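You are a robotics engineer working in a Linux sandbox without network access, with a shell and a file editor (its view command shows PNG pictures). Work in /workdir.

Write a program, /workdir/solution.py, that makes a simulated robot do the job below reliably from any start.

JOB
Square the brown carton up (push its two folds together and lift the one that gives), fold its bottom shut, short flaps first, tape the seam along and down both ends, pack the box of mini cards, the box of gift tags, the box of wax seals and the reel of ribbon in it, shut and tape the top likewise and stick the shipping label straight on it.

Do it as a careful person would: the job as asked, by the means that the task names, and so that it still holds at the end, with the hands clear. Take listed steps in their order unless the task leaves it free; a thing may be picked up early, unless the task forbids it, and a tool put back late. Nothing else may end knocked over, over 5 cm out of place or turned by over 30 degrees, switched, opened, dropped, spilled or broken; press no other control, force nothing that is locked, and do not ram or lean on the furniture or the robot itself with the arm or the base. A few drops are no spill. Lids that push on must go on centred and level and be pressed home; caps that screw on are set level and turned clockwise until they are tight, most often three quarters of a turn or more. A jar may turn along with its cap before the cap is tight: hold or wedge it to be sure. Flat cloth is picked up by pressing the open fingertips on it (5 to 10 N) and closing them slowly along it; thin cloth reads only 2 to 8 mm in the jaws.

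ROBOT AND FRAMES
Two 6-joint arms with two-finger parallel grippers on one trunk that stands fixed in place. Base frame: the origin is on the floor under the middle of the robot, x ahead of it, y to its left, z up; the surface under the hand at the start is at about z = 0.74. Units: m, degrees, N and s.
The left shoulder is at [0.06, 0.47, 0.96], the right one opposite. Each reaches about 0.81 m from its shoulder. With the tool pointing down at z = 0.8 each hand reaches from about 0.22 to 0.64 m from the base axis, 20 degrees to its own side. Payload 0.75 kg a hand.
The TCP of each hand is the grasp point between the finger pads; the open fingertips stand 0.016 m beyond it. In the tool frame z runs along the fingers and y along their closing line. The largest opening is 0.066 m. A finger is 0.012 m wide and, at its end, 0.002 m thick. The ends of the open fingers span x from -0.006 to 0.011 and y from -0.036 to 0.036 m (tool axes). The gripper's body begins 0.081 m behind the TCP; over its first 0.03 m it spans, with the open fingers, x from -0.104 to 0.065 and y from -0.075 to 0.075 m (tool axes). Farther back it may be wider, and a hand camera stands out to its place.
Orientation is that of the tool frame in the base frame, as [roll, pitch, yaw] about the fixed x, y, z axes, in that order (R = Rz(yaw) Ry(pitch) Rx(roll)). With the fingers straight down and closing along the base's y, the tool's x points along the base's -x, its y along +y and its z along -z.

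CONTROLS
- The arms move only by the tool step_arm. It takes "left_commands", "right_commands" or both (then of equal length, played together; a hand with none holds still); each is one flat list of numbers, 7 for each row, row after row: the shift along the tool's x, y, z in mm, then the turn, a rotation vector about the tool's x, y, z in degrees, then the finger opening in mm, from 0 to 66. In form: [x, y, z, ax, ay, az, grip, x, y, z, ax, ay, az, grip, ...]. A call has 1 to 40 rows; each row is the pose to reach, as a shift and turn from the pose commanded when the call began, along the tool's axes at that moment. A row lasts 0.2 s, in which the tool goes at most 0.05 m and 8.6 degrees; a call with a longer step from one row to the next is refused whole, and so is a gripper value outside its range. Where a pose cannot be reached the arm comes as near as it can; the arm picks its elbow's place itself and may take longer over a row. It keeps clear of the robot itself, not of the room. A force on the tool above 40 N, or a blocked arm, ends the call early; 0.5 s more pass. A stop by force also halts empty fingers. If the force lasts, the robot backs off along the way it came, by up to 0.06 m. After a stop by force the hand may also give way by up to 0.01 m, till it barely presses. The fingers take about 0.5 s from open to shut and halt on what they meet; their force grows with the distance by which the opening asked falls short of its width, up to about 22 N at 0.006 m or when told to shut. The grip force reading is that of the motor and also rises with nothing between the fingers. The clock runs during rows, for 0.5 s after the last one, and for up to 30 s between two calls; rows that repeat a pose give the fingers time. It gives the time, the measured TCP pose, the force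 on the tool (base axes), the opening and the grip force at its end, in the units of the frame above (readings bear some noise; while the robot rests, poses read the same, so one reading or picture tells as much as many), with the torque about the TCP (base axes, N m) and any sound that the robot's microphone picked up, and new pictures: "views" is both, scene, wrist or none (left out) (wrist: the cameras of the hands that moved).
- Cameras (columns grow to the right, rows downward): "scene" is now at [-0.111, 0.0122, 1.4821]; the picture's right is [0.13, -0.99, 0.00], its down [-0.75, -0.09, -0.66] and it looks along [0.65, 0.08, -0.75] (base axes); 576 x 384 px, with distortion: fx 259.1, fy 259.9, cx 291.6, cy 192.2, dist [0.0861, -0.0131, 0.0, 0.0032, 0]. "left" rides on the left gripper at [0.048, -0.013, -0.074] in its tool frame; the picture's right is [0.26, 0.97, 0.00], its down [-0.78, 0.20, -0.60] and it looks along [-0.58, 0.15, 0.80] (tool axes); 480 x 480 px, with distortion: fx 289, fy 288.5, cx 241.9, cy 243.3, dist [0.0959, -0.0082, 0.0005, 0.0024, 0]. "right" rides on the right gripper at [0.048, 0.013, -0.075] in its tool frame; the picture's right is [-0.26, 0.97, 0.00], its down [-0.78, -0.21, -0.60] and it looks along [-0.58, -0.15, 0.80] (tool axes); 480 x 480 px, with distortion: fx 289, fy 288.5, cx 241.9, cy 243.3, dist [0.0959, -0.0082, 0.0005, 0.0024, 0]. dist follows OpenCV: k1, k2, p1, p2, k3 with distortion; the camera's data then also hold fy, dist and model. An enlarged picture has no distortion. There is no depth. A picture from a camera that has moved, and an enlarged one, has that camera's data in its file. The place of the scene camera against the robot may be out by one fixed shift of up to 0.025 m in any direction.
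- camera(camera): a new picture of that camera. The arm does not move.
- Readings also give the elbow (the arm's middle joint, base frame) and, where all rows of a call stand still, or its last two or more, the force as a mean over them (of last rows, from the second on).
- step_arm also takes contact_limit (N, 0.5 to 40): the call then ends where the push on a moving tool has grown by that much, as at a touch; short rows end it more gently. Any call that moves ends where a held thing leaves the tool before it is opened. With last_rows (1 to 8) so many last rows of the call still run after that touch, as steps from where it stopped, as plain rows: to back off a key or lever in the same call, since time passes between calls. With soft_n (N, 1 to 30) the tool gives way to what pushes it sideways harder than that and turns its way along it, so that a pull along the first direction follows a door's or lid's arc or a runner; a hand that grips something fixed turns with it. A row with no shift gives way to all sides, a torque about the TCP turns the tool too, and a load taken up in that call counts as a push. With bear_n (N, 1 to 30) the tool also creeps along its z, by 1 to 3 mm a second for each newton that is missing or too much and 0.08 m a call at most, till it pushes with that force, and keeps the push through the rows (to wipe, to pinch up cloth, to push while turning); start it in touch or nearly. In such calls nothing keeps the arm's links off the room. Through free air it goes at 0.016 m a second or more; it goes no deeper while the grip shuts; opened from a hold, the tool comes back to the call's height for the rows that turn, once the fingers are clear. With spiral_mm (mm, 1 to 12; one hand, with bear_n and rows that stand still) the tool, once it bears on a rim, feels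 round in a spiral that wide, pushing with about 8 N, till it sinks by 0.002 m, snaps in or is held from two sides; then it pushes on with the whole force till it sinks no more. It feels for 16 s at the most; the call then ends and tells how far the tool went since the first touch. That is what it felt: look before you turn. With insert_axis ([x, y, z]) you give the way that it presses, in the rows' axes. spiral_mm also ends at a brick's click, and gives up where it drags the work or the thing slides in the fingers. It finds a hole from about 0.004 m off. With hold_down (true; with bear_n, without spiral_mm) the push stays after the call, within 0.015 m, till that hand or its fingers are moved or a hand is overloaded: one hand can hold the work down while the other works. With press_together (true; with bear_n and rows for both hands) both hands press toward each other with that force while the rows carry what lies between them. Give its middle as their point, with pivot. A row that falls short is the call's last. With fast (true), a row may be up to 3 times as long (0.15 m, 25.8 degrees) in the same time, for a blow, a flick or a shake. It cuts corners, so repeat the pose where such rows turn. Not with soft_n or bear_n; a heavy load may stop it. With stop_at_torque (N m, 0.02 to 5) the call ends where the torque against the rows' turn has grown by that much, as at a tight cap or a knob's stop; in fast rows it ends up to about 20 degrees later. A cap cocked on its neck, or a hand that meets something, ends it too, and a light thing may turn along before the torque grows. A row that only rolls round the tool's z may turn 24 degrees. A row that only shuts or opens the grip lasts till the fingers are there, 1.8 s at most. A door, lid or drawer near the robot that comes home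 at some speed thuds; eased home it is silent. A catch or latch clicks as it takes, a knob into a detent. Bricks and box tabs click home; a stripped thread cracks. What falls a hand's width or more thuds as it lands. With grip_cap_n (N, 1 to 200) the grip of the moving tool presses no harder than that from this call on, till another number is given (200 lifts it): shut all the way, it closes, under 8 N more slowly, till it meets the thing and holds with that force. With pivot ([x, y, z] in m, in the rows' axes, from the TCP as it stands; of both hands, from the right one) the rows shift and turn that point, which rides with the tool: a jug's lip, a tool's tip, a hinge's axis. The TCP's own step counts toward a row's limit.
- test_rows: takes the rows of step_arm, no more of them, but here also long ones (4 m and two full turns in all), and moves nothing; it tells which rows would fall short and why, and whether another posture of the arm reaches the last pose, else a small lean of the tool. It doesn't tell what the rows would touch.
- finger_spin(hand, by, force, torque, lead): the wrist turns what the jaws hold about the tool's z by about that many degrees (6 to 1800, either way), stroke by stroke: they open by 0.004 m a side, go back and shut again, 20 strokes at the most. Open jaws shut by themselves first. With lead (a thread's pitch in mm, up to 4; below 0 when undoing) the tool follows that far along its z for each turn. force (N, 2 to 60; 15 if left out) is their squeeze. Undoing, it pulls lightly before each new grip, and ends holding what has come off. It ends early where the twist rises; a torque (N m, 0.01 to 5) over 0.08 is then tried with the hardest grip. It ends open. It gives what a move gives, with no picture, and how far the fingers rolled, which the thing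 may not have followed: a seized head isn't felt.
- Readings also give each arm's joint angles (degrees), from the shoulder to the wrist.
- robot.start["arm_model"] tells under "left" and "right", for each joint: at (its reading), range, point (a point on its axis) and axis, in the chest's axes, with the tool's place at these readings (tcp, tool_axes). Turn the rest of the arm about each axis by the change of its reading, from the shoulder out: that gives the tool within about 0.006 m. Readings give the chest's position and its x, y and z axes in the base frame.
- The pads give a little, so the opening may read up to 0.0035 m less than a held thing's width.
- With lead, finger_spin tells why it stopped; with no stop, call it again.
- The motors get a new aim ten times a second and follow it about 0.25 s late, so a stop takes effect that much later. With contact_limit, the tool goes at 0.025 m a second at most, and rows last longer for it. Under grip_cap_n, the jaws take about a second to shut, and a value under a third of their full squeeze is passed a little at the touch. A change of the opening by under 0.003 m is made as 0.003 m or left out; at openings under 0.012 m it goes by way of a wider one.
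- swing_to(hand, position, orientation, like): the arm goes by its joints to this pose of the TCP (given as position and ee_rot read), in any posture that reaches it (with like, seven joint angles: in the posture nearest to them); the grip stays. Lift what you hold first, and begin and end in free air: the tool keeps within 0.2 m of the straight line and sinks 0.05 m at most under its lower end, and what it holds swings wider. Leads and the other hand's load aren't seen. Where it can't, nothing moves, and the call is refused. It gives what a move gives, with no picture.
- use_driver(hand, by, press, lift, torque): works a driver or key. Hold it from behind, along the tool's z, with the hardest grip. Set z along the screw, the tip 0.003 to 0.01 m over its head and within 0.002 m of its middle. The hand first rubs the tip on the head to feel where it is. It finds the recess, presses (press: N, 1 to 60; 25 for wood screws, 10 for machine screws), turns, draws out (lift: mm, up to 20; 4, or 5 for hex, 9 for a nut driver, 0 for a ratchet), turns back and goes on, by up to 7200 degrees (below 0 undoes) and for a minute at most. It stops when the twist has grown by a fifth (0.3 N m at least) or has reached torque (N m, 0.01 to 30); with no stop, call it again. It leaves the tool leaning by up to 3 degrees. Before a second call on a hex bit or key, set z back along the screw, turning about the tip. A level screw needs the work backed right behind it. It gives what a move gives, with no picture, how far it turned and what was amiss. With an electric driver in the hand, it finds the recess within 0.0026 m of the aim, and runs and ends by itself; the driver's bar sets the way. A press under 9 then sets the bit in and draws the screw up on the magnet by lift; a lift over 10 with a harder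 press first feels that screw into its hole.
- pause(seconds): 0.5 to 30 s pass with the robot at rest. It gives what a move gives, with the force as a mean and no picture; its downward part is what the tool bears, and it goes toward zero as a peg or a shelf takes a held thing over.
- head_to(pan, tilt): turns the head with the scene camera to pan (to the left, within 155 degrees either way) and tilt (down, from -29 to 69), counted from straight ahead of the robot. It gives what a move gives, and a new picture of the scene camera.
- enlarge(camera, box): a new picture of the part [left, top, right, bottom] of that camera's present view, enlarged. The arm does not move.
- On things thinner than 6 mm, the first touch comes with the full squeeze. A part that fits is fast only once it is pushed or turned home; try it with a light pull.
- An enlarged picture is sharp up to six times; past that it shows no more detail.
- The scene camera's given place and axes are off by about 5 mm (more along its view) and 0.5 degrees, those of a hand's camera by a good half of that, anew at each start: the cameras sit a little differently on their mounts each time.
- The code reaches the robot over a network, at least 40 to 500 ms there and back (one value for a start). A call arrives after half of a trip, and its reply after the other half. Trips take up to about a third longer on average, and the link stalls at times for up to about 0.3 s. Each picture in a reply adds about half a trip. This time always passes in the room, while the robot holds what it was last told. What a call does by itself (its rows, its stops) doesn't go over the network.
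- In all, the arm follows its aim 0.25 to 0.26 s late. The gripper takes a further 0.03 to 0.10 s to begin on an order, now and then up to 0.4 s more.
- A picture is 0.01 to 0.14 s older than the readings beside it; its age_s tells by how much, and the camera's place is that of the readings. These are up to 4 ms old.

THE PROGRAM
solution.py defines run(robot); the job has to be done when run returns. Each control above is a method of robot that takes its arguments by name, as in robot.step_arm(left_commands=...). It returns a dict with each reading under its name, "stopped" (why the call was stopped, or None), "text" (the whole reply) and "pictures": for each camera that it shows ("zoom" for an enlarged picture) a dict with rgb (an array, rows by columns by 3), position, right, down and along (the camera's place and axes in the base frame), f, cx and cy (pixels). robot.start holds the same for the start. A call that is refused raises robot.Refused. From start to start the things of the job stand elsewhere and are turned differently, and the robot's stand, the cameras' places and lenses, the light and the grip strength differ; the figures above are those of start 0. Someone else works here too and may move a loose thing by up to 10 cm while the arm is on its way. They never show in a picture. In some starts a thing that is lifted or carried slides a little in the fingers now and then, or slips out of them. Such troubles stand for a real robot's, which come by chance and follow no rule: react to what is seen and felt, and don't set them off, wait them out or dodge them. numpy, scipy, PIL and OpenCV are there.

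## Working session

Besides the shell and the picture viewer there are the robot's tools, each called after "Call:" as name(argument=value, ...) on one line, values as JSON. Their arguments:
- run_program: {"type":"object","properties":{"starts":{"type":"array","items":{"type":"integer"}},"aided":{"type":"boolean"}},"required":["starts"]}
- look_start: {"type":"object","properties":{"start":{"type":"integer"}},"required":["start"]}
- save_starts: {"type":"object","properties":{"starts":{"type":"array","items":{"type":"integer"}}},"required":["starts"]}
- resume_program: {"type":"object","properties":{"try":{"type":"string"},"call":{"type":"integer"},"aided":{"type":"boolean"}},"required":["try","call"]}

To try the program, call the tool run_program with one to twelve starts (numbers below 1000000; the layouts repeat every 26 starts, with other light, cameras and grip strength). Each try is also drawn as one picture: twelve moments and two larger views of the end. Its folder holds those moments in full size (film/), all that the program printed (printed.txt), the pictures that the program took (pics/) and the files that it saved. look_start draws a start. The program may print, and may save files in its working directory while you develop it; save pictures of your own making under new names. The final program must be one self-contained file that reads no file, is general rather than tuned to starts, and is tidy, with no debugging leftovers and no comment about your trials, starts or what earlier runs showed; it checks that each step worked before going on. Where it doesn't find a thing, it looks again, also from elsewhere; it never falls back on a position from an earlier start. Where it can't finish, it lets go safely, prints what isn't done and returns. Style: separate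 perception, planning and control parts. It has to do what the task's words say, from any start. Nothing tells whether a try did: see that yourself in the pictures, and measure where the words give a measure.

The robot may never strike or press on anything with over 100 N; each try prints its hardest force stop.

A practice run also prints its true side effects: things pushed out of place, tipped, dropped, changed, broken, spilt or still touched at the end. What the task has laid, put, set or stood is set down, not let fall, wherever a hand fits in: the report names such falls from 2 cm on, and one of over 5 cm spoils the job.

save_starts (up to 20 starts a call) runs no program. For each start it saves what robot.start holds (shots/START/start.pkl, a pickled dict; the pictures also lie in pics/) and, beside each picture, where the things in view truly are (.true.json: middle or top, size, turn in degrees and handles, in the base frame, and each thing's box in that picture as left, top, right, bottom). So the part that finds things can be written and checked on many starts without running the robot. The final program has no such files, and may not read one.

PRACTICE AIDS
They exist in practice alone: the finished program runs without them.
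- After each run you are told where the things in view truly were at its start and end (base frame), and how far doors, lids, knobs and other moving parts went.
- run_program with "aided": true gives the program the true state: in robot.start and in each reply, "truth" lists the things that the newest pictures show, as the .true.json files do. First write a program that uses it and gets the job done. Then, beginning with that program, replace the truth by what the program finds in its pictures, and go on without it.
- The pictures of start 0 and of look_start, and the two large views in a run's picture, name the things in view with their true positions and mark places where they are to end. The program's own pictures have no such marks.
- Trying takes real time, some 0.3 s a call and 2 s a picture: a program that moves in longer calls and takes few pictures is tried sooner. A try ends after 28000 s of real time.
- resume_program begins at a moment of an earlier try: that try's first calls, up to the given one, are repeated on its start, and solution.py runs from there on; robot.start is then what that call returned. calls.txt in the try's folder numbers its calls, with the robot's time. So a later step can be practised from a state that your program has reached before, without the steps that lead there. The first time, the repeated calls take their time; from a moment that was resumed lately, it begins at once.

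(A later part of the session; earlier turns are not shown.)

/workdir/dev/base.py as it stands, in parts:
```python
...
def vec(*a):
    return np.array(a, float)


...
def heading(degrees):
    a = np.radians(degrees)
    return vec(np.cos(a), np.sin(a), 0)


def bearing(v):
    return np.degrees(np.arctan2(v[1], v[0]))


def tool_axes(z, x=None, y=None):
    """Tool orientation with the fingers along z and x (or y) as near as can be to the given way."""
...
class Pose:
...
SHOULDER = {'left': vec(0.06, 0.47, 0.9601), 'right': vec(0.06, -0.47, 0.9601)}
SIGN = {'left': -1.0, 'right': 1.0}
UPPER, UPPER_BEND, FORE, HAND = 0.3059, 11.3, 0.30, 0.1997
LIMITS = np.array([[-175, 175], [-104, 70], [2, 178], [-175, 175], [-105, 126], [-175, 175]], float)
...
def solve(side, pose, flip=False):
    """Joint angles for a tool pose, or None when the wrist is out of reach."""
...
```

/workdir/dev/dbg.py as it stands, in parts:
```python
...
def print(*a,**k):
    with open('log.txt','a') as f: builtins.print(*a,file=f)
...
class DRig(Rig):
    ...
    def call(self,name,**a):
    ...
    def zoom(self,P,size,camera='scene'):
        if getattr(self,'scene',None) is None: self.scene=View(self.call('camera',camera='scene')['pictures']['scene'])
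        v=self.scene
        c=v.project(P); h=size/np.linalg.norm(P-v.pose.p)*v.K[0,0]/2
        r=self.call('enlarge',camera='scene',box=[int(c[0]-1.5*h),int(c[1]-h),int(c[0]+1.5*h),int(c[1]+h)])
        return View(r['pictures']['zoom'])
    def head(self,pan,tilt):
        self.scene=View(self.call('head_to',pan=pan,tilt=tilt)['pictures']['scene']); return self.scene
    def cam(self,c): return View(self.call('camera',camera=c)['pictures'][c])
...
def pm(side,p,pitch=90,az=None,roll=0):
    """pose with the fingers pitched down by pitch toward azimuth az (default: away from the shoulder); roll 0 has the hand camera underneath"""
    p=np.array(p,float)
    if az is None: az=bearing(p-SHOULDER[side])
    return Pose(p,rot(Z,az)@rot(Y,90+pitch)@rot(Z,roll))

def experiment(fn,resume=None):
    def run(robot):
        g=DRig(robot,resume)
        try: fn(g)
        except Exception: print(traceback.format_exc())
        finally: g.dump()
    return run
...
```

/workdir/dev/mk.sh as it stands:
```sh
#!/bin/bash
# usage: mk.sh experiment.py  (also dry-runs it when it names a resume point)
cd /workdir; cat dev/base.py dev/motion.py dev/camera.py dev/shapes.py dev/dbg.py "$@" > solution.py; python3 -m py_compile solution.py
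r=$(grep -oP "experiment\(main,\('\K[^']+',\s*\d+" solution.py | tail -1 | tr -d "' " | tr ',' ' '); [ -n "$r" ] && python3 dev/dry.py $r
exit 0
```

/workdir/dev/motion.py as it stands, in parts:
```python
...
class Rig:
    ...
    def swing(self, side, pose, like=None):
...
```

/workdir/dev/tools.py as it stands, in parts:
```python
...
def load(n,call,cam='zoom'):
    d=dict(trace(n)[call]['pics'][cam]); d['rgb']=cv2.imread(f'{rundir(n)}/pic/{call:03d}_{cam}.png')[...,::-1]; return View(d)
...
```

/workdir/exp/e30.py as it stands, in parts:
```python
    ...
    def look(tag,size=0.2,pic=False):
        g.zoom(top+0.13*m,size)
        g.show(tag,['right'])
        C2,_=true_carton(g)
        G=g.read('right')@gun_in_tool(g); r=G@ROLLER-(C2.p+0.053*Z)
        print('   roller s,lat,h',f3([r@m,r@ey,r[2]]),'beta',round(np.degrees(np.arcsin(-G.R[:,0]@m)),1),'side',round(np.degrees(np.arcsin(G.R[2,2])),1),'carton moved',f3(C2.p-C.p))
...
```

```bash
cd /workdir && for f in e24 e28 e29 e30; do echo "#### $f"; cat exp/$f.py; done; cat dev/geo.py dev/dry.py dev/tools.py dev/mm.py
```

```text
#### e24
def main(g):
    g.head(-12,42)
    C,w=true_carton(g); print(C,w); ex,ey,_=C.R.T; m=-ex; az=bearing(m)
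    p=vec(0.40,-0.35,1.15)
    g.go(right=[pm('right',p,25,-10,-180),pm('right',p,2,-10,-180),pm('right',p,35,-10,-180)],spin=20); g.show('pitch',['right'])
    g.cam('scene'); GT=gun_in_tool(g); print(GT)
    top=C.p+0.053*Z
    L=lambda s,h: tipat('left',top+s*m+h*Z,50,az+180)
    g.go(left=[L(0.05,0.12),L(0.0,0.07)],grip=66); g.settle('left')
    g.go(left=L(0.0,-0.012),speed=0.05); g.show('hold',['left'])
    def look(tag,size=0.3):
        g.zoom(top+0.02*Z,size); g.show(tag,['right']); g.parts('  ')
        G=g.read('right')@gun_in_tool(g); r=G@ROLLER-top
        print('   roller s,lat,h',f3([r@m,r@ey,r[2]]),'beta',round(np.degrees(np.arcsin(-G.R[:,0]@m)),1),'side',round(np.degrees(np.arcsin(G.R[2,2])),1),[k for k in truth_of(g.last_truth) if 'tape' in k and 'gun' not in k])
    def T(s,h,beta=3): return gun_pose(top+s*m+h*Z,az,beta)@GT.inv()
    check('right',[T(-0.15,-0.04),T(0.11,0.012)])
    g.go(right=[T(-0.17,0.0),T(-0.15,-0.04)],speed=0.1); g.settle('right'); look('pre')
    for s in (-0.118,-0.108,-0.098): g.go(right=T(s,-0.04),speed=0.03); look(f'in {s}')
    g.go(right=T(-0.098,-0.01),speed=0.03); look('up')
    g.go(right=[T(-0.097,0.006),T(-0.085,0.008),T(-0.075,0.0)],speed=0.03); look('over')
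    g.go(left=L(0.075,-0.012),speed=0.05)
    g.go(right=T(-0.03,0.0),speed=0.03); look('along')
run=experiment(main,('033_start16',156))
#### e28
def main(g):
    g.head(-12,42)
    C,w=true_carton(g); ex,ey,_=C.R.T; m=-ex; az=bearing(m)
    g.go(left=g.cmd['left'].shifted(-0.05*m),right=g.cmd['right'].shifted(-0.04*m),speed=0.03); g.cam('scene')
    C,w=true_carton(g); print(C,w); ex,ey,_=C.R.T; m=-ex; az=bearing(m)
    GT=Pose(vec(-0.0842,0.0105,0.0644),tool_axes(vec(-0.652,0,-0.758),x=vec(-0.756,-0.075,0.651)))
    top=C.p+0.053*Z
    L=lambda s,h: tipat('left',top+s*m+h*Z,50,az+180)
    def look(tag,size=0.3,pic=True):
        if pic: g.zoom(top+0.02*Z+0.03*m,size)
        g.show(tag,['right'])
        C2,_=true_carton(g)
        G=g.read('right')@gun_in_tool(g); r=G@ROLLER-(C2.p+0.053*Z)
        print('   roller s,lat,h',f3([r@m,r@ey,r[2]]),'beta',round(np.degrees(np.arcsin(-G.R[:,0]@m)),1),'side',round(np.degrees(np.arcsin(G.R[2,2])),1),'carton moved',f3(C2.p-C.p))
    def T(s,h,beta=3): return gun_pose(top+s*m+h*Z+0.0*ey,az,beta)@GT.inv()
    g.go(right=T(-0.135,-0.04),speed=0.05); g.settle('right')
    g.go(right=T(-0.083,-0.04),speed=0.04,rest=1)
    g.go(right=[T(-0.083,-0.005),T(-0.098,0.015),T(-0.098,0.028)],speed=0.04,rest=2); look('above')
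    g.go(right=[T(-0.088,0.025),T(-0.088,0.0)],speed=0.04,rest=1)
    g.go(right=T(-0.06,0.0),speed=0.04); look('over')
    g.go(left=[L(0.0,0.04),L(0.1,0.04)],speed=0.08,grip=0)
    L2=lambda s,l,h: tipat('left',top+s*m+l*ey+h*Z,40,az-180+40)
    g.go(left=[L2(0.10,0.12,0.04),L2(0.02,0.12,0.04),L2(0.02,0.055,0.03)]); g.settle('left')
    g.go(left=L2(0.02,0.055,-0.008),speed=0.05); g.show('hold2',['left']); look('hold2')
    g.go(right=[T(0.03,0.002),T(0.09,0.002,25)],speed=0.04,spin=12); look('end')
    g.go(right=[T(0.112,0.002,27),T(0.124,-0.012,27),T(0.095,-0.018,27)],speed=0.03); look('edge')
    g.go(right=T(0.088,-0.055,27),speed=0.03); look('down')
    for b in (18,10,3):
        r=g.go(right=T(0.092,-0.052,b),speed=0.03,spin=10); look(f'tilt {b}')
        if 'snap' in r['text']: break
    g.go(right=[T(0.14,-0.045,b),T(0.15,0.05,3)],speed=0.05); look('away')
    L=g.cmd['left']; R=g.cmd['right']
    g.go(right=R.shifted(0.05*Z-0.3*m).turned(Z,-25),speed=0.1)
    g.go(left=[L.shifted(0.03*Z),L.shifted(0.05*Z+0.05*ey),L.shifted(0.1*Z+0.05*ey+0.2*m)],speed=0.1)
    g.zoom(top,0.25); g.parts()
    g.swing('left',tipat('left',top+0.2*m+0.0*Z,35,az+180)); g.jaws('left',66); g.cam('left')
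run=experiment(main,('034_start16',165))
#### e29
def main(g):
    g.head(-12,42)
    C,w=true_carton(g); print(C,w); ex,ey,_=C.R.T; m=-ex; az=bearing(m)
    GT=Pose(vec(-0.0842,0.0105,0.0644),tool_axes(vec(-0.652,0,-0.758),x=vec(-0.756,-0.075,0.651)))
    top=C.p+0.053*Z
    def look(tag,size=0.3,pic=False):
        g.zoom(top+0.02*Z+0.05*m,size)
        g.show(tag,['right'])
        C2,_=true_carton(g)
        G=g.read('right')@gun_in_tool(g); r=G@ROLLER-(C2.p+0.053*Z)
        print('   roller s,lat,h',f3([r@m,r@ey,r[2]]),'beta',round(np.degrees(np.arcsin(-G.R[:,0]@m)),1),'side',round(np.degrees(np.arcsin(G.R[2,2])),1),'carton moved',f3(C2.p-C.p))
    def T(s,h,beta=3): return gun_pose(top+s*m+h*Z+0.0*ey,az,beta)@GT.inv()
    g.go(right=[T(-0.05,0.004),T(0.10,0.004)],speed=0.04); look('end')
    g.go(right=[T(0.125,0.010),T(0.138,0.008)],speed=0.04); look('past')
    g.go(right=T(0.136,0.0,24),speed=0.03,spin=12); look('lean')
    g.go(right=[T(0.13,-0.015,24),T(0.115,-0.025,24),T(0.09,-0.025,24)],speed=0.03,rest=1); look('wall')
    g.go(right=T(0.088,-0.055,24),speed=0.03); look('down')
    for b in (16,8,0):
        r=g.go(right=T(0.092,-0.052,b),speed=0.03,spin=10); look(f'tilt {b}')
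        if 'snap' in r['text']: break
    g.go(right=[T(0.14,-0.045,b),T(0.15,0.05,3)],speed=0.05); look('away')
    L=g.cmd['left']; R=g.cmd['right']
    g.go(right=R.shifted(0.05*Z-0.3*m).turned(Z,-25),speed=0.1)
    g.go(left=[L.shifted(0.03*Z),L.shifted(0.05*Z+0.05*ey),L.shifted(0.1*Z+0.05*ey+0.2*m)],speed=0.1)
    g.zoom(top,0.25); g.parts()
    g.swing('left',tipat('left',top+0.2*m+0.0*Z,35,az+180)); g.jaws('left',66); g.cam('left')
run=experiment(main,('041_start16',181))
#### e30
def main(g):
    g.head(-8,42)
    C,w=true_carton(g); print(C,w); ex,ey,_=C.R.T; m=-ex; az=bearing(m)
    GT=Pose(vec(-0.0842,0.0105,0.0644),tool_axes(vec(-0.652,0,-0.758),x=vec(-0.756,-0.075,0.651)))
    top=C.p+0.053*Z
    def look(tag,size=0.2,pic=False):
        g.zoom(top+0.13*m,size)
        g.show(tag,['right'])
        C2,_=true_carton(g)
        G=g.read('right')@gun_in_tool(g); r=G@ROLLER-(C2.p+0.053*Z)
        print('   roller s,lat,h',f3([r@m,r@ey,r[2]]),'beta',round(np.degrees(np.arcsin(-G.R[:,0]@m)),1),'side',round(np.degrees(np.arcsin(G.R[2,2])),1),'carton moved',f3(C2.p-C.p))
    def T(s,h,beta=3): return gun_pose(top+s*m+h*Z+0.0*ey,az,beta)@GT.inv()
    L=g.cmd['left']
    g.go(left=[L.shifted(0.03*Z),L.shifted(0.03*Z+0.05*ey),L.shifted(0.03*Z+0.05*ey+0.25*m)],speed=0.1)
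    g.go(right=[T(0.125,0.014,0),T(0.175,0.016,-3)],speed=0.04); look('past')
    for s,h,b in ((0.172,-0.005,-8),(0.166,-0.02,-12),(0.16,-0.032,-16),(0.155,-0.04,-20)):
        r=g.go(right=T(s,h,b),speed=0.03,spin=10); look(f'tilt {b}')
        if 'snap' in r['text']: break
    g.go(right=[T(0.19,h,b),T(0.19,0.05,b)],speed=0.05); look('away')
    R=g.cmd['right']
    g.go(right=R.shifted(0.05*Z-0.3*m).turned(Z,-25),speed=0.1); look('clear')
    Lw=lambda s,h: tipat('left',top+s*m+h*Z,35,az+180)
    g.swing('left',Lw(0.2,0.03)); g.cam('left')
    g.go(left=[Lw(0.09,0.03),Lw(0.09,0.0),Lw(0.108,-0.005),Lw(0.10,-0.015),Lw(0.10,-0.05)],speed=0.04); look('wiped')
    g.go(left=Lw(0.22,-0.03),grip=66); look('wiped'); g.cam('left')
run=experiment(main,('042_start16',184))
# offline geometry: gripper as boxes / points, carton as boxes
import itertools
def box_pts(P,half,step=0.006):
    ax=[np.linspace(-h,h,max(2,int(np.ceil(2*h/step))+1)) for h in half]
    G=np.stack(np.meshgrid(*ax,indexing='ij'),-1).reshape(-1,3)
    return P@G[(np.abs(np.abs(G)-half)<1e-9).any(1)]
def hand_boxes(side):
    sy=-0.013 if side=='left' else 0.013
    return dict(rail=(Pose(vec(0.004,0,-0.092)),vec(0.026,0.075,0.011)),
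      plate=(Pose(vec(-0.004,0,-0.095)),vec(0.033,0.045,0.012)),
      motor=(Pose(vec(-0.006,0,-0.15)),vec(0.03,0.028,0.05)),
      d405=(Pose(vec(-0.0874,0,-0.115),rot(Y,25)),vec(0.021,0.021,0.0115)),
      mount=(Pose(vec(-0.055,0,-0.13)),vec(0.025,0.012,0.008)),
      cube=(Pose(vec(0.052,sy,-0.08),rot(Y,-36)),vec(0.009,0.009,0.009)))
def finger_pts(op):
    out=[]
    for z in np.arange(0.016,-0.081,-0.005):
        t=(0.016-z)/0.097; x0,x1=-0.004-0.024*t,0.009+0.01*t; th=0.002+0.024*t
        for s in (1,-1):
            out+=[(x,s*(op/2+y),z) for x in np.linspace(x0,x1,4) for y in (0,th)]
    return np.array(out)
_H={}
def hand_pts(side,op):
    k=(side,round(op,3))
    if k not in _H:
        d={n:box_pts(*b) for n,b in hand_boxes(side).items()}; f=finger_pts(op)
        d['tip']=f[f[:,2]>-0.012]; d['finger']=f[f[:,2]<=-0.012]; _H[k]=d
    return _H[k]
def box_dist(P,half,pts):
    q=np.abs(P.inv()@pts)-half
def carton_boxes(C,short=(0,0),long=(0,0)):
    """C: centre of the body, z up, x along the seam; flaps on the upper side"""
    B={'body':(C,vec(0.103,0.073,0.05))}
    for i,s in enumerate((-1,1)):
        B[f'short{s}']=(C@Pose(vec(s*0.1,0,0.047),rot(Y,-s*short[i]))@Pose(0.035*Z),vec(0.0015,0.067,0.035))
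        B[f'long{s}']=(C@Pose(vec(0,s*0.0715,0.051),rot(X,s*long[i]))@Pose(0.035*Z),vec(0.1,0.0015,0.035))
    return B
def clearance(side,T,op,boxes,skip=('tip',)):
    return min((box_dist(*b,T@p).min(),n,m) for n,p in hand_pts(side,op).items() if n not in skip for m,b in boxes.items())
def hand_gap(TL,TR,opl=0,opr=0):
    from scipy.spatial import cKDTree
    a=TL@np.vstack(list(hand_pts('left',opl).values())); b=TR@np.vstack(list(hand_pts('right',opr).values()))
    return cKDTree(a).query(b)[0].min()
def margin(side,T):
    """(reach margin in m, joint margin in degrees) of the best posture"""
    d=0.6059-np.linalg.norm(T.p-HAND*T.R[:,2]-SHOULDER[side]); best=-99
    for fl in (False,True):
        q=solve(side,T,fl)
        if q is not None: best=max(best,np.minimum(q-LIMITS[:,0],LIMITS[:,1]-q).min())
    return d,best
TIP=vec(0.0025,0,0.016)
def tipat(side,p,pitch,az,roll=0):
    R=rot(Z,az)@rot(Y,90+pitch)@rot(Z,roll); return Pose(p-R@TIP,R)
ROLLER=vec(0.1415,-0.0505,0.0)
def gun_pose(roller,m_az,beta):
    m=heading(m_az); b=np.radians(beta); x=-(Z*np.cos(b)+m*np.sin(b)); z=np.cross(Z,m)
    R=np.column_stack([x,np.cross(z,x),z]); return Pose(roller-R@ROLLER,R)
def grip_on_gun(psi,x=-0.102):
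    a=np.radians(psi); return Pose(vec(x,-0.019,0),tool_axes(vec(np.cos(a),0,np.sin(a)),y=Y))
_a=np.radians(np.arange(0,360,10))
GUN=np.vstack([box_pts(Pose(vec(-0.089,-0.019,0)),vec(0.065,0.011,0.016),0.01)]+[np.column_stack([c[0]+r*np.cos(_a),c[1]+r*np.sin(_a),0*_a+z]) for c,r in (((0.036,0.0075),0.055),(ROLLER,0.012)) for z in (-0.029,0,0.026)])
def arm_line(side,T):
    """points and radii along the links"""
    q=solve(side,T); e,w,_=chain(side,q); s=np.linspace(0,1,12)[:,None]
    return np.vstack([SHOULDER[side]+s*(e-SHOULDER[side]),e+s*(w-e),w+s[:5]*2.75*(T.p-0.13*T.R[:,2]-w)]),0.04
def arm_gap(TL,TR,opl=0,opr=22,extra=None):
    from scipy.spatial import cKDTree
    a=TL@np.vstack(list(hand_pts('left',opl/1000).values()))[::3]; b=TR@np.vstack(list(hand_pts('right',opr/1000).values()))[::3]
    if extra is not None: b=np.vstack([b,extra])
    la,r=arm_line('left',TL); lb,_=arm_line('right',TR); ta=cKDTree(a); tl=cKDTree(la)
    return min(ta.query(b)[0].min(),ta.query(lb)[0].min()-r,tl.query(b)[0].min()-r,tl.query(lb)[0].min()-2*r)
#!/usr/bin/env python3
"""dry.py run_dir call : kinematic dry run of solution.py from that moment (truth frozen); reports reach problems and exceptions"""
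import sys,os,pickle,importlib.util,tempfile,numpy as np
from scipy.spatial.transform import Rotation
spec=importlib.util.spec_from_file_location('sol','/workdir/solution.py'); S=importlib.util.module_from_spec(spec); spec.loader.exec_module(S)
def find(run,call):
    while True:
        tr={t['n']:t for t in pickle.load(open(f'/workdir/runs/{run}/trace.pkl','rb'))}
        return tr,tr[call]
class Fake:
    class Refused(Exception): pass
    def __init__(s,run,call):
        if call:
            tr,t=find(run,call); s.start=dict(t['reply']); st=pickle.load(open(f'/workdir/runs/{run}/state.pkl','rb'))[call]
            for k in range(call,0,-1):
                if k in tr and 'left_position' in tr[k]['reply']: s.start={**tr[k]['reply'],**s.start}; break
            s.truth=list(st['truth'].values()); s.P={k:S.Pose(*st['arm'][k][0]) for k in ('left','right')}
        else:
            s.start=pickle.load(open(f'/workdir/shots/{run}/start.pkl','rb')); s.truth=s.start.get('truth') or []
            s.P={k:S.Pose(s.start[k+'_position'],Rotation.from_euler('xyz',s.start[k+'_ee_rot'],degrees=True).as_matrix()) for k in ('left','right')}
        s.r=dict(s.start); s.n=call; s.q={k:np.delete(np.array(s.start[k+'_joint angles'],float),2) for k in s.P}
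    def pic(s): return dict(rgb=np.zeros((384,576,3),np.uint8),position=[-0.11,0.01,1.48],right=[0,-1,0],down=[-.75,0,-.66],along=[.66,0,-.75],f=260,cx=288,cy=192)
    def reply(s,pics=()):
        s.n+=1
        for k,P in s.P.items():
            s.r[k+'_position']=list(P.p); s.r[k+'_ee_rot']=list(Rotation.from_matrix(P.R).as_euler('xyz',degrees=True)); s.r[k+'_joint angles']=list(np.insert(s.q[k],2,0))
        s.r.update(text='',stopped=None,pictures={c:s.pic() for c in pics},truth=s.truth); return dict(s.r)
    def ik(s,k,P,tag,like=None):
        qs=[q for q in (S.solve(k,P),S.solve(k,P,True)) if q is not None]
        if not qs: print('DRY',s.n+1,k,tag,'unreachable',P); return False
        ref=s.q[k] if like is None else like
        q=min(qs,key=lambda q:np.abs(S.wrap(q-ref)).sum())
        if like is None: q=ref+S.wrap(q-ref)
        s.q[k]=q
        if (q<S.LIMITS[:,0]).any() or (q>S.LIMITS[:,1]).any(): print('DRY',s.n+1,k,tag,'limit',q.round()); return False
        return True
    def step_arm(s,**a):
        for k in s.P:
            rows=np.array(a.get(k+'_commands',[])).reshape(-1,7); P0=s.P[k]; ok=True
            for i,r in enumerate(rows):
                s.P[k]=P0@S.Pose(r[:3]/1000,S.from_rotvec(r[3:6]))
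                if ok: ok=s.ik(k,s.P[k],f'row {i}')
            if len(rows): s.r[k+'_grip_width']=rows[-1][6]/1000
            s.r['t']+=0.1*len(rows)
        return s.reply()
    def swing_to(s,hand,position,orientation,like=None):
        s.P[hand]=S.Pose(position,Rotation.from_euler('xyz',orientation,degrees=True).as_matrix()); s.ik(hand,s.P[hand],'swing',np.delete(np.array(like),2)); return s.reply()
    def camera(s,camera): return s.reply([camera])
    def enlarge(s,camera,box): return s.reply(['zoom'])
    def head_to(s,pan,tilt): return s.reply(['scene'])
    def pause(s,seconds): return s.reply()
os.chdir(tempfile.mkdtemp()); S.run(Fake(sys.argv[1],int(sys.argv[2])))
L=open('log.txt').read() if os.path.exists('log.txt') else ''
print(L[L.index('Traceback'):] if 'Traceback' in L else '\n'.join([l for l in L.split('\n') if '!!' in l]+['dry ok']))
import sys,json,pickle,glob
src=''.join(open('/workdir/dev/'+f).read() for f in ('base.py','motion.py','camera.py','shapes.py'))
exec(src)
np.set_printoptions(precision=4,suppress=True,linewidth=200)
def load_png(path):
    d=json.load(open(path[:-4]+'.json')); d['rgb']=cv2.imread(path)[...,::-1]; return View(d)
def rundir(n): return glob.glob(f'/workdir/runs/{n:03d}_*')[0]
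def trace(n): return {t['n']:t for t in pickle.load(open(rundir(n)+'/trace.pkl','rb'))}
def load(n,call,cam='zoom'):
    d=dict(trace(n)[call]['pics'][cam]); d['rgb']=cv2.imread(f'{rundir(n)}/pic/{call:03d}_{cam}.png')[...,::-1]; return View(d)
def rectify(v,O,ex,ey,xr,yr,res=0.0004,grid=0.01):
    xs=np.arange(xr[0],xr[1],res); ys=np.arange(yr[1],yr[0],-res)
    P=O+xs[None,:,None]*ex+ys[:,None,None]*ey
    uv=v.project(P).astype(np.float32)
    im=cv2.remap(np.ascontiguousarray(v.rgb),uv[...,0],uv[...,1],cv2.INTER_CUBIC)
    if grid:
        for gx in np.arange(np.ceil(xr[0]/grid),xr[1]/grid):
            for gy in np.arange(np.ceil(yr[0]/grid),yr[1]/grid):
                u,w=int(round((gx*grid-xr[0])/res)),int(round((yr[1]-gy*grid)/res))
                big=gx%5==0 and gy%5==0
                cv2.circle(im,(u,w),2 if big else 0,(255,0,0) if big else (0,255,0),-1)
                if big: cv2.putText(im,f'{int(gx)},{int(gy)}',(u+2,w-2),0,0.35,(255,0,0))
    return im
def out(im,name='m'): cv2.imwrite(f'/workdir/out/{name}.png',np.ascontiguousarray(im[...,::-1]))
def flat_truth(t,corner=2.0):
    ex=heading(t['yaw']); R=np.column_stack([ex,-Z,np.cross(ex,-Z)])
    return Carton(Pose(vec(*t['centre'][:2],0.7412)+R@(0.07*heading(-corner)-0.0015*Y),R),corner)
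def draw(v,faces,im=None,col=(0,255,0),reach=0.004,k=1):
    im=np.ascontiguousarray(v.rgb).copy() if im is None else im
    if k!=1 and im.shape==v.rgb.shape: im=cv2.resize(im,None,fx=k,fy=k,interpolation=cv2.INTER_CUBIC)
    use,n,px,w,sc=match_edges(v,faces,reach); P=v.project(rim(faces)[0][use])
    for a,b,ww in zip(P,px,w):
        cv2.circle(im,tuple(np.round((a+.5)*k*4-2).astype(int)),5,col if ww>0.2 else (255,0,0),-1,cv2.LINE_AA,2)
    return im
def sheet(ims,cols,name='m',size=None):
    size=size or ims[0].shape[1::-1]; ims=[cv2.resize(i,size,interpolation=cv2.INTER_AREA) for i in ims]; ims+=[0*ims[0]]*(-len(ims)%cols)
    out(np.vstack([np.hstack(ims[i:i+cols]) for i in range(0,len(ims),cols)]),name)
#!/usr/bin/env python3
"""mm.py cols scale run item... : montage of pictures of a run (items: call numbers or globs)"""
import sys,glob,os
sys.path.insert(0,'/workdir/dev')
from PIL import Image, ImageDraw
cols=int(sys.argv[1]); sc=float(sys.argv[2]); run=sys.argv[3]
d=sorted(glob.glob('/workdir/runs/*'))[-1] if run=='-' else glob.glob(f'/workdir/runs/{int(run):03d}_*')[0]
ps=[]
allp=sorted(glob.glob(d+'/pic/*.png'))
for it in sys.argv[4:]:
    if it.isdigit(): ps+=sorted(glob.glob(f'{d}/pic/{int(it):03d}_*.png'))
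    elif it[0]=='L': ps+=allp[-int(it[1:]):]
    elif '-' in it and it.replace('-','').isdigit():
        a,b=map(int,it.split('-')); ps+=[p for p in allp if a<=int(os.path.basename(p).split('_')[0])<=b]
    else: ps+=sorted(glob.glob(f'{d}/{it}'))
if not ps: print("no pictures"); sys.exit()
ims=[Image.open(p).convert('RGB') for p in ps]
h=int(384*sc); w=int(576*sc)
if all(i.width==i.height for i in ims): w=h=int(480*sc)
ims=[i.resize((min(w,int(i.width*h/i.height)),min(h,int(i.height*w/i.width))),Image.LANCZOS) for i in ims]
M=Image.new('RGB',(w*cols,h*((len(ims)+cols-1)//cols)))
for k,i in enumerate(ims):
    M.paste(i,((k%cols)*w,(k//cols)*h)); ImageDraw.Draw(M).text(((k%cols)*w+3,(k//cols)*h+3),os.path.basename(ps[k]),fill=(255,0,0))
M.save('/workdir/out/m.png'); print(d,len(ims),M.size)
```

View /workdir/start0/pics/000_scene.png

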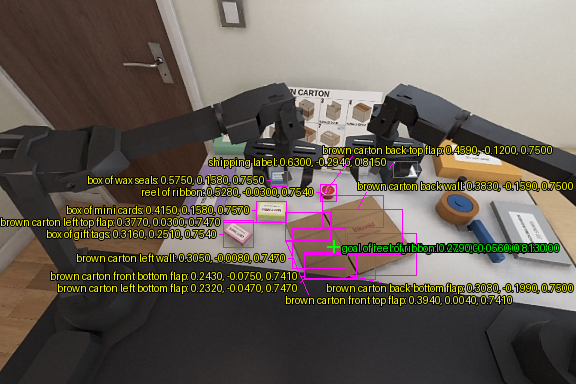

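```bash
cd /workdir && python3 - <<'E'
import json,glob,numpy as np
for s in range(0,26,3):
    t=json.load(open(glob.glob(f'shots/{s}/pics/*scene.true.json')[0]))
    t=t if isinstance(t,list) else t.get('things',t)
    print(s,[(x['name'][:14],x['centre'][2]) for x in t if x['name'] in('brown carton','shipping label','blue tape gun','reel of ribbon')])
print([x for x in t if 'label' in x['name'] or 'goal' in x['name']])
E
cat > exp/c1.py <<'E'
def main(g):
    c=g.truth['brown carton']; ex=heading(c['yaw']); mid=vec(*c['centre'][:2],0.745)+0.07*ex
    rng=np.random.default_rng(5)
    CAM={'left':Pose(vec(0.048,-0.013,-0.074),tool_axes(vec(-.58,.15,.8),x=vec(.26,.97,0))),'right':Pose(vec(0.048,0.013,-0.075),tool_axes(vec(-.58,-.15,.8),x=vec(-.26,.97,0)))}
    for s in SHOULDER:
        P=pm(s,(0.25,-0.42*SIGN[s],1.1)); g.swing(s,P)
    g.head(0,48)
    for s in SHOULDER:
        poses=[]
        while len(poses)<22:
            a0=bearing(mid-SHOULDER[s])
            pitch=rng.uniform(25,110); az=a0+rng.uniform(-70,70); roll=rng.uniform(-170,170)
            R=pm(s,mid,pitch,az,roll).R; look=R@CAM[s].R[:,2]
            if look[2]>-0.62: continue
            d=rng.uniform(0.26,0.36)
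            p=mid+rng.uniform(-.03,.03,3)*vec(1,1,0)-d*look-R@CAM[s].p
            P=Pose(p,R); q=solve(s,P)
            if q is None or np.linalg.norm(P.p-HAND*R[:,2]-SHOULDER[s])>0.57 or np.minimum(q-LIMITS[:,0],LIMITS[:,1]-q).min()<8 or p[2]<0.88 or abs(q[3])>110 or p[0]<0.25: continue
            poses.append((q,P))
        poses.sort(key=lambda a:a[0][5])
        for q,P in poses:
            try: g.swing(s,P)
            except Exception as e: print('refused',str(e)[:80]); continue
            g.call('pause',seconds=0.5); g.cam(s)
        g.swing(s,pm(s,(0.25,-0.42*SIGN[s],1.1)))
    g.zoom(mid,0.35)
run=experiment(main)
E
dev/mk.sh exp/c1.py
```

```text
0 [('brown carton', 0.741), ('reel of ribbon', 0.754), ('shipping label', 0.815)]
3 [('brown carton', 0.741), ('reel of ribbon', 0.754), ('shipping label', 0.815)]
6 [('brown carton', 0.741), ('reel of ribbon', 0.754), ('shipping label', 0.815)]
9 [('brown carton', 0.741), ('reel of ribbon', 0.754), ('shipping label', 0.815)]
12 [('brown carton', 0.741), ('reel of ribbon', 0.754), ('shipping label', 0.815)]
15 [('brown carton', 0.741), ('reel of ribbon', 0.754), ('shipping label', 0.815)]
18 [('brown carton', 0.741), ('reel of ribbon', 0.754), ('shipping label', 0.815)]
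21 [('brown carton', 0.741), ('reel of ribbon', 0.754), ('shipping label', 0.815)]
24 [('brown carton', 0.741), ('reel of ribbon', 0.754), ('shipping label', 0.815), ('blue tape gun', 0.769)]
[{'name': 'shipping label', 'centre': [0.761, -0.335, 0.815], 'size': [0.06, 0.1, 0.0], 'yaw': -90.0, 'tilt': 0, 'foot_top_z': [0.814, 0.816], 'box': [343, 88, 354, 101]}]
```

Call:
run_program(starts=[3,5,9,12], aided=true)

```text
start 3: the program ran to its end; ended at 172 s after 138 calls; force stops 0; side effects: none; picture: runs/044_start3/film.png
truly, at the start (base frame, m): brown carton middle [0.387, -0.062, 0.741], turned -58.0 degrees; box of mini cards middle [0.629, -0.114, 0.757], turned -97.0 degrees; brown carton inside top [0.349, -0.086, 0.813], turned -58.0 degrees; box of gift tags middle [0.316, 0.132, 0.754], turned -93.0 degrees; box of wax seals middle [0.459, 0.201, 0.755], turned -14.0 degrees; reel of ribbon middle [0.507, 0.106, 0.754], turned 3.0 degrees; shipping label middle [0.685, -0.349, 0.815], turned -103.0 degrees; brown carton back bottom flap middle [0.389, -0.226, 0.75], turned to 0.0 degrees (shut 90.0, open 0.0); brown carton back wall middle [0.462, -0.18, 0.75], turned to 178.0 degrees (shut 90.0, open 0.0); brown carton front bottom flap middle [0.315, -0.108, 0.741], turned to 0.0 degrees (shut 90.0, open 0.0); brown carton left top flap middle [0.44, 0.007, 0.747], turned to 0.0 degrees (shut 90.0, open 0.0); brown carton left wall middle [0.371, -0.037, 0.747], turned to 2.0 degrees (shut 90.0, open 0.0); brown carton left bottom flap middle [0.302, -0.08, 0.747], turned to 0.0 degrees (shut 90.0, open 0.0); brown carton front top flap middle [0.459, -0.016, 0.741], turned to 0.0 degrees (shut 90.0, open 0.0);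 brown carton back top flap middle [0.534, -0.135, 0.75], turned to 0.0 degrees (shut 90.0, open 0.0); pack of tissue paper middle [0.535, 0.35, 0.748], turned 2.0 degrees
truly, at the end (base frame, m): brown carton middle [0.387, -0.062, 0.741], turned -58.0 degrees; box of mini cards middle [0.629, -0.114, 0.757], turned -97.0 degrees; brown carton inside top [0.349, -0.086, 0.813], turned -58.0 degrees; box of gift tags middle [0.316, 0.132, 0.754], turned -93.0 degrees; box of wax seals middle [0.459, 0.201, 0.755], turned -14.0 degrees; reel of ribbon middle [0.507, 0.106, 0.754], turned 3.0 degrees; shipping label middle [0.685, -0.349, 0.815], turned -103.0 degrees; brown carton back bottom flap middle [0.389, -0.226, 0.75], turned to 0.0 degrees (shut 90.0, open 0.0); blue tape gun middle [0.512, -0.514, 0.769], turned -1.0 degrees
truly, parts that move: brown carton back bottom flap turns from 90 (shut) to 0 (open) degrees: 0 at the start, 0 to 0 on the way, 0 at the end; brown carton back wall turns from 90 (shut) to 0 (open) degrees: 178 at the start, 178 to 178 on the way, 178 at the end; brown carton front bottom flap turns from 90 (shut) to 0 (open) degrees: 0 at the start, 0 to 0 on the way, 0 at the end; brown carton left top flap turns from 90 (shut) to 0 (open) degrees: 0 at the start, 0 to 0 on the way, 0 at the end; brown carton left wall turns from 90 (shut) to 0 (open) degrees: 2 at the start, 2 to 2 on the way, 2 at the end; brown carton left bottom flap turns from 90 (shut) to 0 (open) degrees: 0 at the start, 0 to 0 on the way, 0 at the end; brown carton front top flap turns from 90 (shut) to 0 (open) degrees: 0 at the start, 0 to 0 on the way, 0 at the end; brown carton back top flap turns from 90 (shut) to 0 (open) degrees: 0 at the start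, 0 to 0 on the way, 0 at the end

start 5: the program ran to its end; ended at 167 s after 138 calls; force stops 0; side effects: none; picture: runs/044_start5/film.png
truly, at the start (base frame, m): brown carton middle [0.365, -0.058, 0.741], turned -94.0 degrees; box of mini cards middle [0.387, 0.144, 0.757], turned -2.0 degrees; brown carton inside top [0.32, -0.055, 0.813], turned -94.0 degrees; box of gift tags middle [0.351, 0.258, 0.754], turned 112.0 degrees; box of wax seals middle [0.589, 0.007, 0.755], turned -1.0 degrees; reel of ribbon middle [0.567, 0.216, 0.754], turned 12.0 degrees; shipping label middle [0.636, -0.347, 0.815], turned -68.0 degrees; brown carton left wall middle [0.367, -0.028, 0.747], turned to 2.0 degrees (shut 90.0, open 0.0); brown carton left bottom flap middle [0.285, -0.023, 0.747], turned to 0.0 degrees (shut 90.0, open 0.0); brown carton back wall middle [0.356, -0.197, 0.75], turned to 178.0 degrees (shut 90.0, open 0.0); brown carton back bottom flap middle [0.271, -0.192, 0.75], turned to 0.0 degrees (shut 90.0, open 0.0); brown carton front bottom flap middle [0.28, -0.052, 0.741], turned to 0.0 degrees (shut 90.0, open 0.0); brown carton left top flap middle [0.449, -0.033, 0.747], turned to 0.0 degrees (shut 90.0, open 0.0); brown carton back top flap middle [0.441, -0.203, 0.75], turned to 0.0 degrees (shut 90.0, open 0.0); brown carton front top flap middle [0.45, -0.063, 0.741], turned to 0.0 degrees (shut 90.0, open 0.0); blue tape gun middle [0.411, -0.404, 0.769], turned 1.0 degrees
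truly, at the end (base frame, m): brown carton middle [0.365, -0.058, 0.741], turned -94.0 degrees; box of mini cards middle [0.387, 0.144, 0.757], turned -2.0 degrees; brown carton inside top [0.32, -0.055, 0.813], turned -94.0 degrees; box of gift tags middle [0.351, 0.258, 0.754], turned 112.0 degrees; box of wax seals middle [0.589, 0.007, 0.755], turned -1.0 degrees; reel of ribbon middle [0.567, 0.216, 0.754], turned 12.0 degrees; shipping label middle [0.636, -0.347, 0.815], turned -68.0 degrees; blue tape gun middle [0.411, -0.404, 0.769], turned 1.0 degrees; brown carton right bottom flap middle [0.272, -0.222, 0.744], turned to -0.0 degrees (shut 90.0, open 0.0); brown carton right wall middle [0.354, -0.228, 0.744], turned to 2.0 degrees (shut 90.0, open 0.0); brown carton back bottom flap middle [0.271, -0.192, 0.75], turned to 0.0 degrees (shut 90.0, open 0.0); pack of tissue paper middle [0.485, 0.4, 0.748], turned 2.0 degrees; brown carton back wall middle [0.356, -0.197, 0.75], turned to 178.0 degrees (shut 90.0, open 0.0); brown carton right top flap middle [0.436, -0.233, 0.744], turned to -0.0 degrees (shut 90.0, open 0.0)
truly, parts that move: brown carton left wall turns from 90 (shut) to 0 (open) degrees: 2 at the start, 2 to 2 on the way, 2 at the end; brown carton left bottom flap turns from 90 (shut) to 0 (open) degrees: 0 at the start, 0 to 0 on the way, 0 at the end; brown carton back wall turns from 90 (shut) to 0 (open) degrees: 178 at the start, 178 to 178 on the way, 178 at the end; brown carton back bottom flap turns from 90 (shut) to 0 (open) degrees: 0 at the start, 0 to 0 on the way, 0 at the end; brown carton front bottom flap turns from 90 (shut) to 0 (open) degrees: 0 at the start, 0 to 0 on the way, 0 at the end; brown carton left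 top flap turns from 90 (shut) to 0 (open) degrees: 0 at the start, 0 to 0 on the way, 0 at the end; brown carton back top flap turns from 90 (shut) to 0 (open) degrees: 0 at the start, 0 to 0 on the way, 0 at the end; brown carton front top flap turns from 90 (shut) to 0 (open) degrees: 0 at the start, 0 to 0 on the way, 0 at the end

start 9: the program ran to its end; ended at 147 s after 138 calls; force stops 0; side effects: none; picture: runs/044_start9/film.png
truly, at the start (base frame, m): brown carton middle [0.472, 0.007, 0.741], turned -80.0 degrees; box of mini cards middle [0.378, 0.234, 0.757], turned -88.0 degrees; brown carton inside top [0.428, 0.0, 0.813], turned -80.0 degrees; box of gift tags middle [0.469, 0.345, 0.754], turned -128.0 degrees; box of wax seals middle [0.37, 0.419, 0.755], turned 40.0 degrees; reel of ribbon middle [0.664, 0.202, 0.754], turned 37.0 degrees; shipping label middle [0.69, -0.204, 0.815], turned -83.0 degrees; brown carton left wall middle [0.466, 0.037, 0.747], turned to 2.0 degrees (shut 90.0, open 0.0); brown carton left bottom flap middle [0.386, 0.023, 0.747], turned to 0.0 degrees (shut 90.0, open 0.0); brown carton front bottom flap middle [0.388, -0.008, 0.741], turned to 0.0 degrees (shut 90.0, open 0.0); brown carton left top flap middle [0.547, 0.051, 0.747], turned to 0.0 degrees (shut 90.0, open 0.0); brown carton back bottom flap middle [0.412, -0.145, 0.75], turned to 0.0 degrees (shut 90.0, open 0.0); brown carton front top flap middle [0.556, 0.022, 0.741], turned to 0.0 degrees (shut 90.0, open 0.0); brown carton back wall middle [0.496, -0.131, 0.75], turned to 178.0 degrees (shut 90.0, open 0.0); pack of tissue paper middle [0.585, 0.5, 0.748], turned 2.0 degrees; brown carton back top flap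 middle [0.58, -0.116, 0.75], turned to 0.0 degrees (shut 90.0, open 0.0)
truly, at the end (base frame, m): brown carton middle [0.472, 0.007, 0.741], turned -80.0 degrees; box of mini cards middle [0.378, 0.234, 0.757], turned -88.0 degrees; brown carton inside top [0.428, 0.0, 0.813], turned -80.0 degrees; box of gift tags middle [0.469, 0.345, 0.754], turned -128.0 degrees; box of wax seals middle [0.37, 0.419, 0.755], turned 40.0 degrees; reel of ribbon middle [0.664, 0.202, 0.754], turned 37.0 degrees; shipping label middle [0.69, -0.204, 0.815], turned -83.0 degrees; blue tape gun middle [0.491, -0.357, 0.769], turned 5.0 degrees
truly, parts that move: brown carton left wall turns from 90 (shut) to 0 (open) degrees: 2 at the start, 2 to 2 on the way, 2 at the end; brown carton left bottom flap turns from 90 (shut) to 0 (open) degrees: 0 at the start, 0 to 0 on the way, 0 at the end; brown carton front bottom flap turns from 90 (shut) to 0 (open) degrees: 0 at the start, 0 to 0 on the way, 0 at the end; brown carton left top flap turns from 90 (shut) to 0 (open) degrees: 0 at the start, 0 to 0 on the way, 0 at the end; brown carton back bottom flap turns from 90 (shut) to 0 (open) degrees: 0 at the start, 0 to 0 on the way, 0 at the end; brown carton front top flap turns from 90 (shut) to 0 (open) degrees: 0 at the start, 0 to 0 on the way, 0 at the end; brown carton back wall turns from 90 (shut) to 0 (open) degrees: 178 at the start, 178 to 178 on the way, 178 at the end; brown carton back top flap turns from 90 (shut) to 0 (open) degrees: 0 at the start, 0 to 0 on the way, 0 at the end

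start 12: the program ran to its end; ended at 133 s after 138 calls; force stops 0; side effects: none; picture: runs/044_start12/film.png
truly, at the start (base frame, m): brown carton middle [0.488, 0.01, 0.741], turned -106.0 degrees; box of mini cards middle [0.309, 0.301, 0.757], turned -149.0 degrees; brown carton inside top [0.445, 0.022, 0.813], turned -106.0 degrees; box of gift tags middle [0.429, 0.289, 0.754], turned -95.0 degrees; box of wax seals middle [0.471, 0.176, 0.755], turned 6.0 degrees; reel of ribbon middle [0.618, 0.25, 0.754], turned 29.0 degrees; shipping label middle [0.648, -0.27, 0.815], turned -90.0 degrees; brown carton back bottom flap middle [0.368, -0.102, 0.75], turned to 0.0 degrees (shut 90.0, open 0.0); brown carton back wall middle [0.45, -0.125, 0.75], turned to 178.0 degrees (shut 90.0, open 0.0); brown carton front bottom flap middle [0.406, 0.033, 0.741], turned to 0.0 degrees (shut 90.0, open 0.0); brown carton left bottom flap middle [0.417, 0.061, 0.747], turned to 0.0 degrees (shut 90.0, open 0.0); brown carton back top flap middle [0.532, -0.148, 0.75], turned to 0.0 degrees (shut 90.0, open 0.0); brown carton left wall middle [0.496, 0.039, 0.747], turned to 2.0 degrees (shut 90.0, open 0.0); brown carton front top flap middle [0.57, -0.014, 0.741], turned to 0.0 degrees (shut 90.0, open 0.0); brown carton left top flap middle [0.575, 0.016, 0.747], turned to 0.0 degrees (shut 90.0, open 0.0); pack of tissue paper middle [0.535, 0.45, 0.748], turned 2.0 degrees
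truly, at the end (base frame, m): brown carton middle [0.488, 0.01, 0.741], turned -106.0 degrees; box of mini cards middle [0.309, 0.301, 0.757], turned -149.0 degrees; brown carton inside top [0.445, 0.022, 0.813], turned -106.0 degrees; box of gift tags middle [0.429, 0.289, 0.754], turned -95.0 degrees; box of wax seals middle [0.471, 0.176, 0.755], turned 6.0 degrees; reel of ribbon middle [0.618, 0.25, 0.754], turned 29.0 degrees; shipping label middle [0.648, -0.27, 0.815], turned -90.0 degrees; blue tape gun middle [0.474, -0.416, 0.769], turned 10.0 degrees
truly, parts that move: brown carton back bottom flap turns from 90 (shut) to 0 (open) degrees: 0 at the start, 0 to 0 on the way, 0 at the end; brown carton back wall turns from 90 (shut) to 0 (open) degrees: 178 at the start, 178 to 178 on the way, 178 at the end; brown carton front bottom flap turns from 90 (shut) to 0 (open) degrees: 0 at the start, 0 to 0 on the way, 0 at the end; brown carton left bottom flap turns from 90 (shut) to 0 (open) degrees: 0 at the start, 0 to 0 on the way, 0 at the end; brown carton back top flap turns from 90 (shut) to 0 (open) degrees: 0 at the start, 0 to 0 on the way, 0 at the end; brown carton left wall turns from 90 (shut) to 0 (open) degrees: 2 at the start, 2 to 2 on the way, 2 at the end; brown carton front top flap turns from 90 (shut) to 0 (open) degrees: 0 at the start, 0 to 0 on the way, 0 at the end; brown carton left top flap turns from 90 (shut) to 0 (open) degrees: 0 at the start, 0 to 0 on the way, 0 at the end
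```

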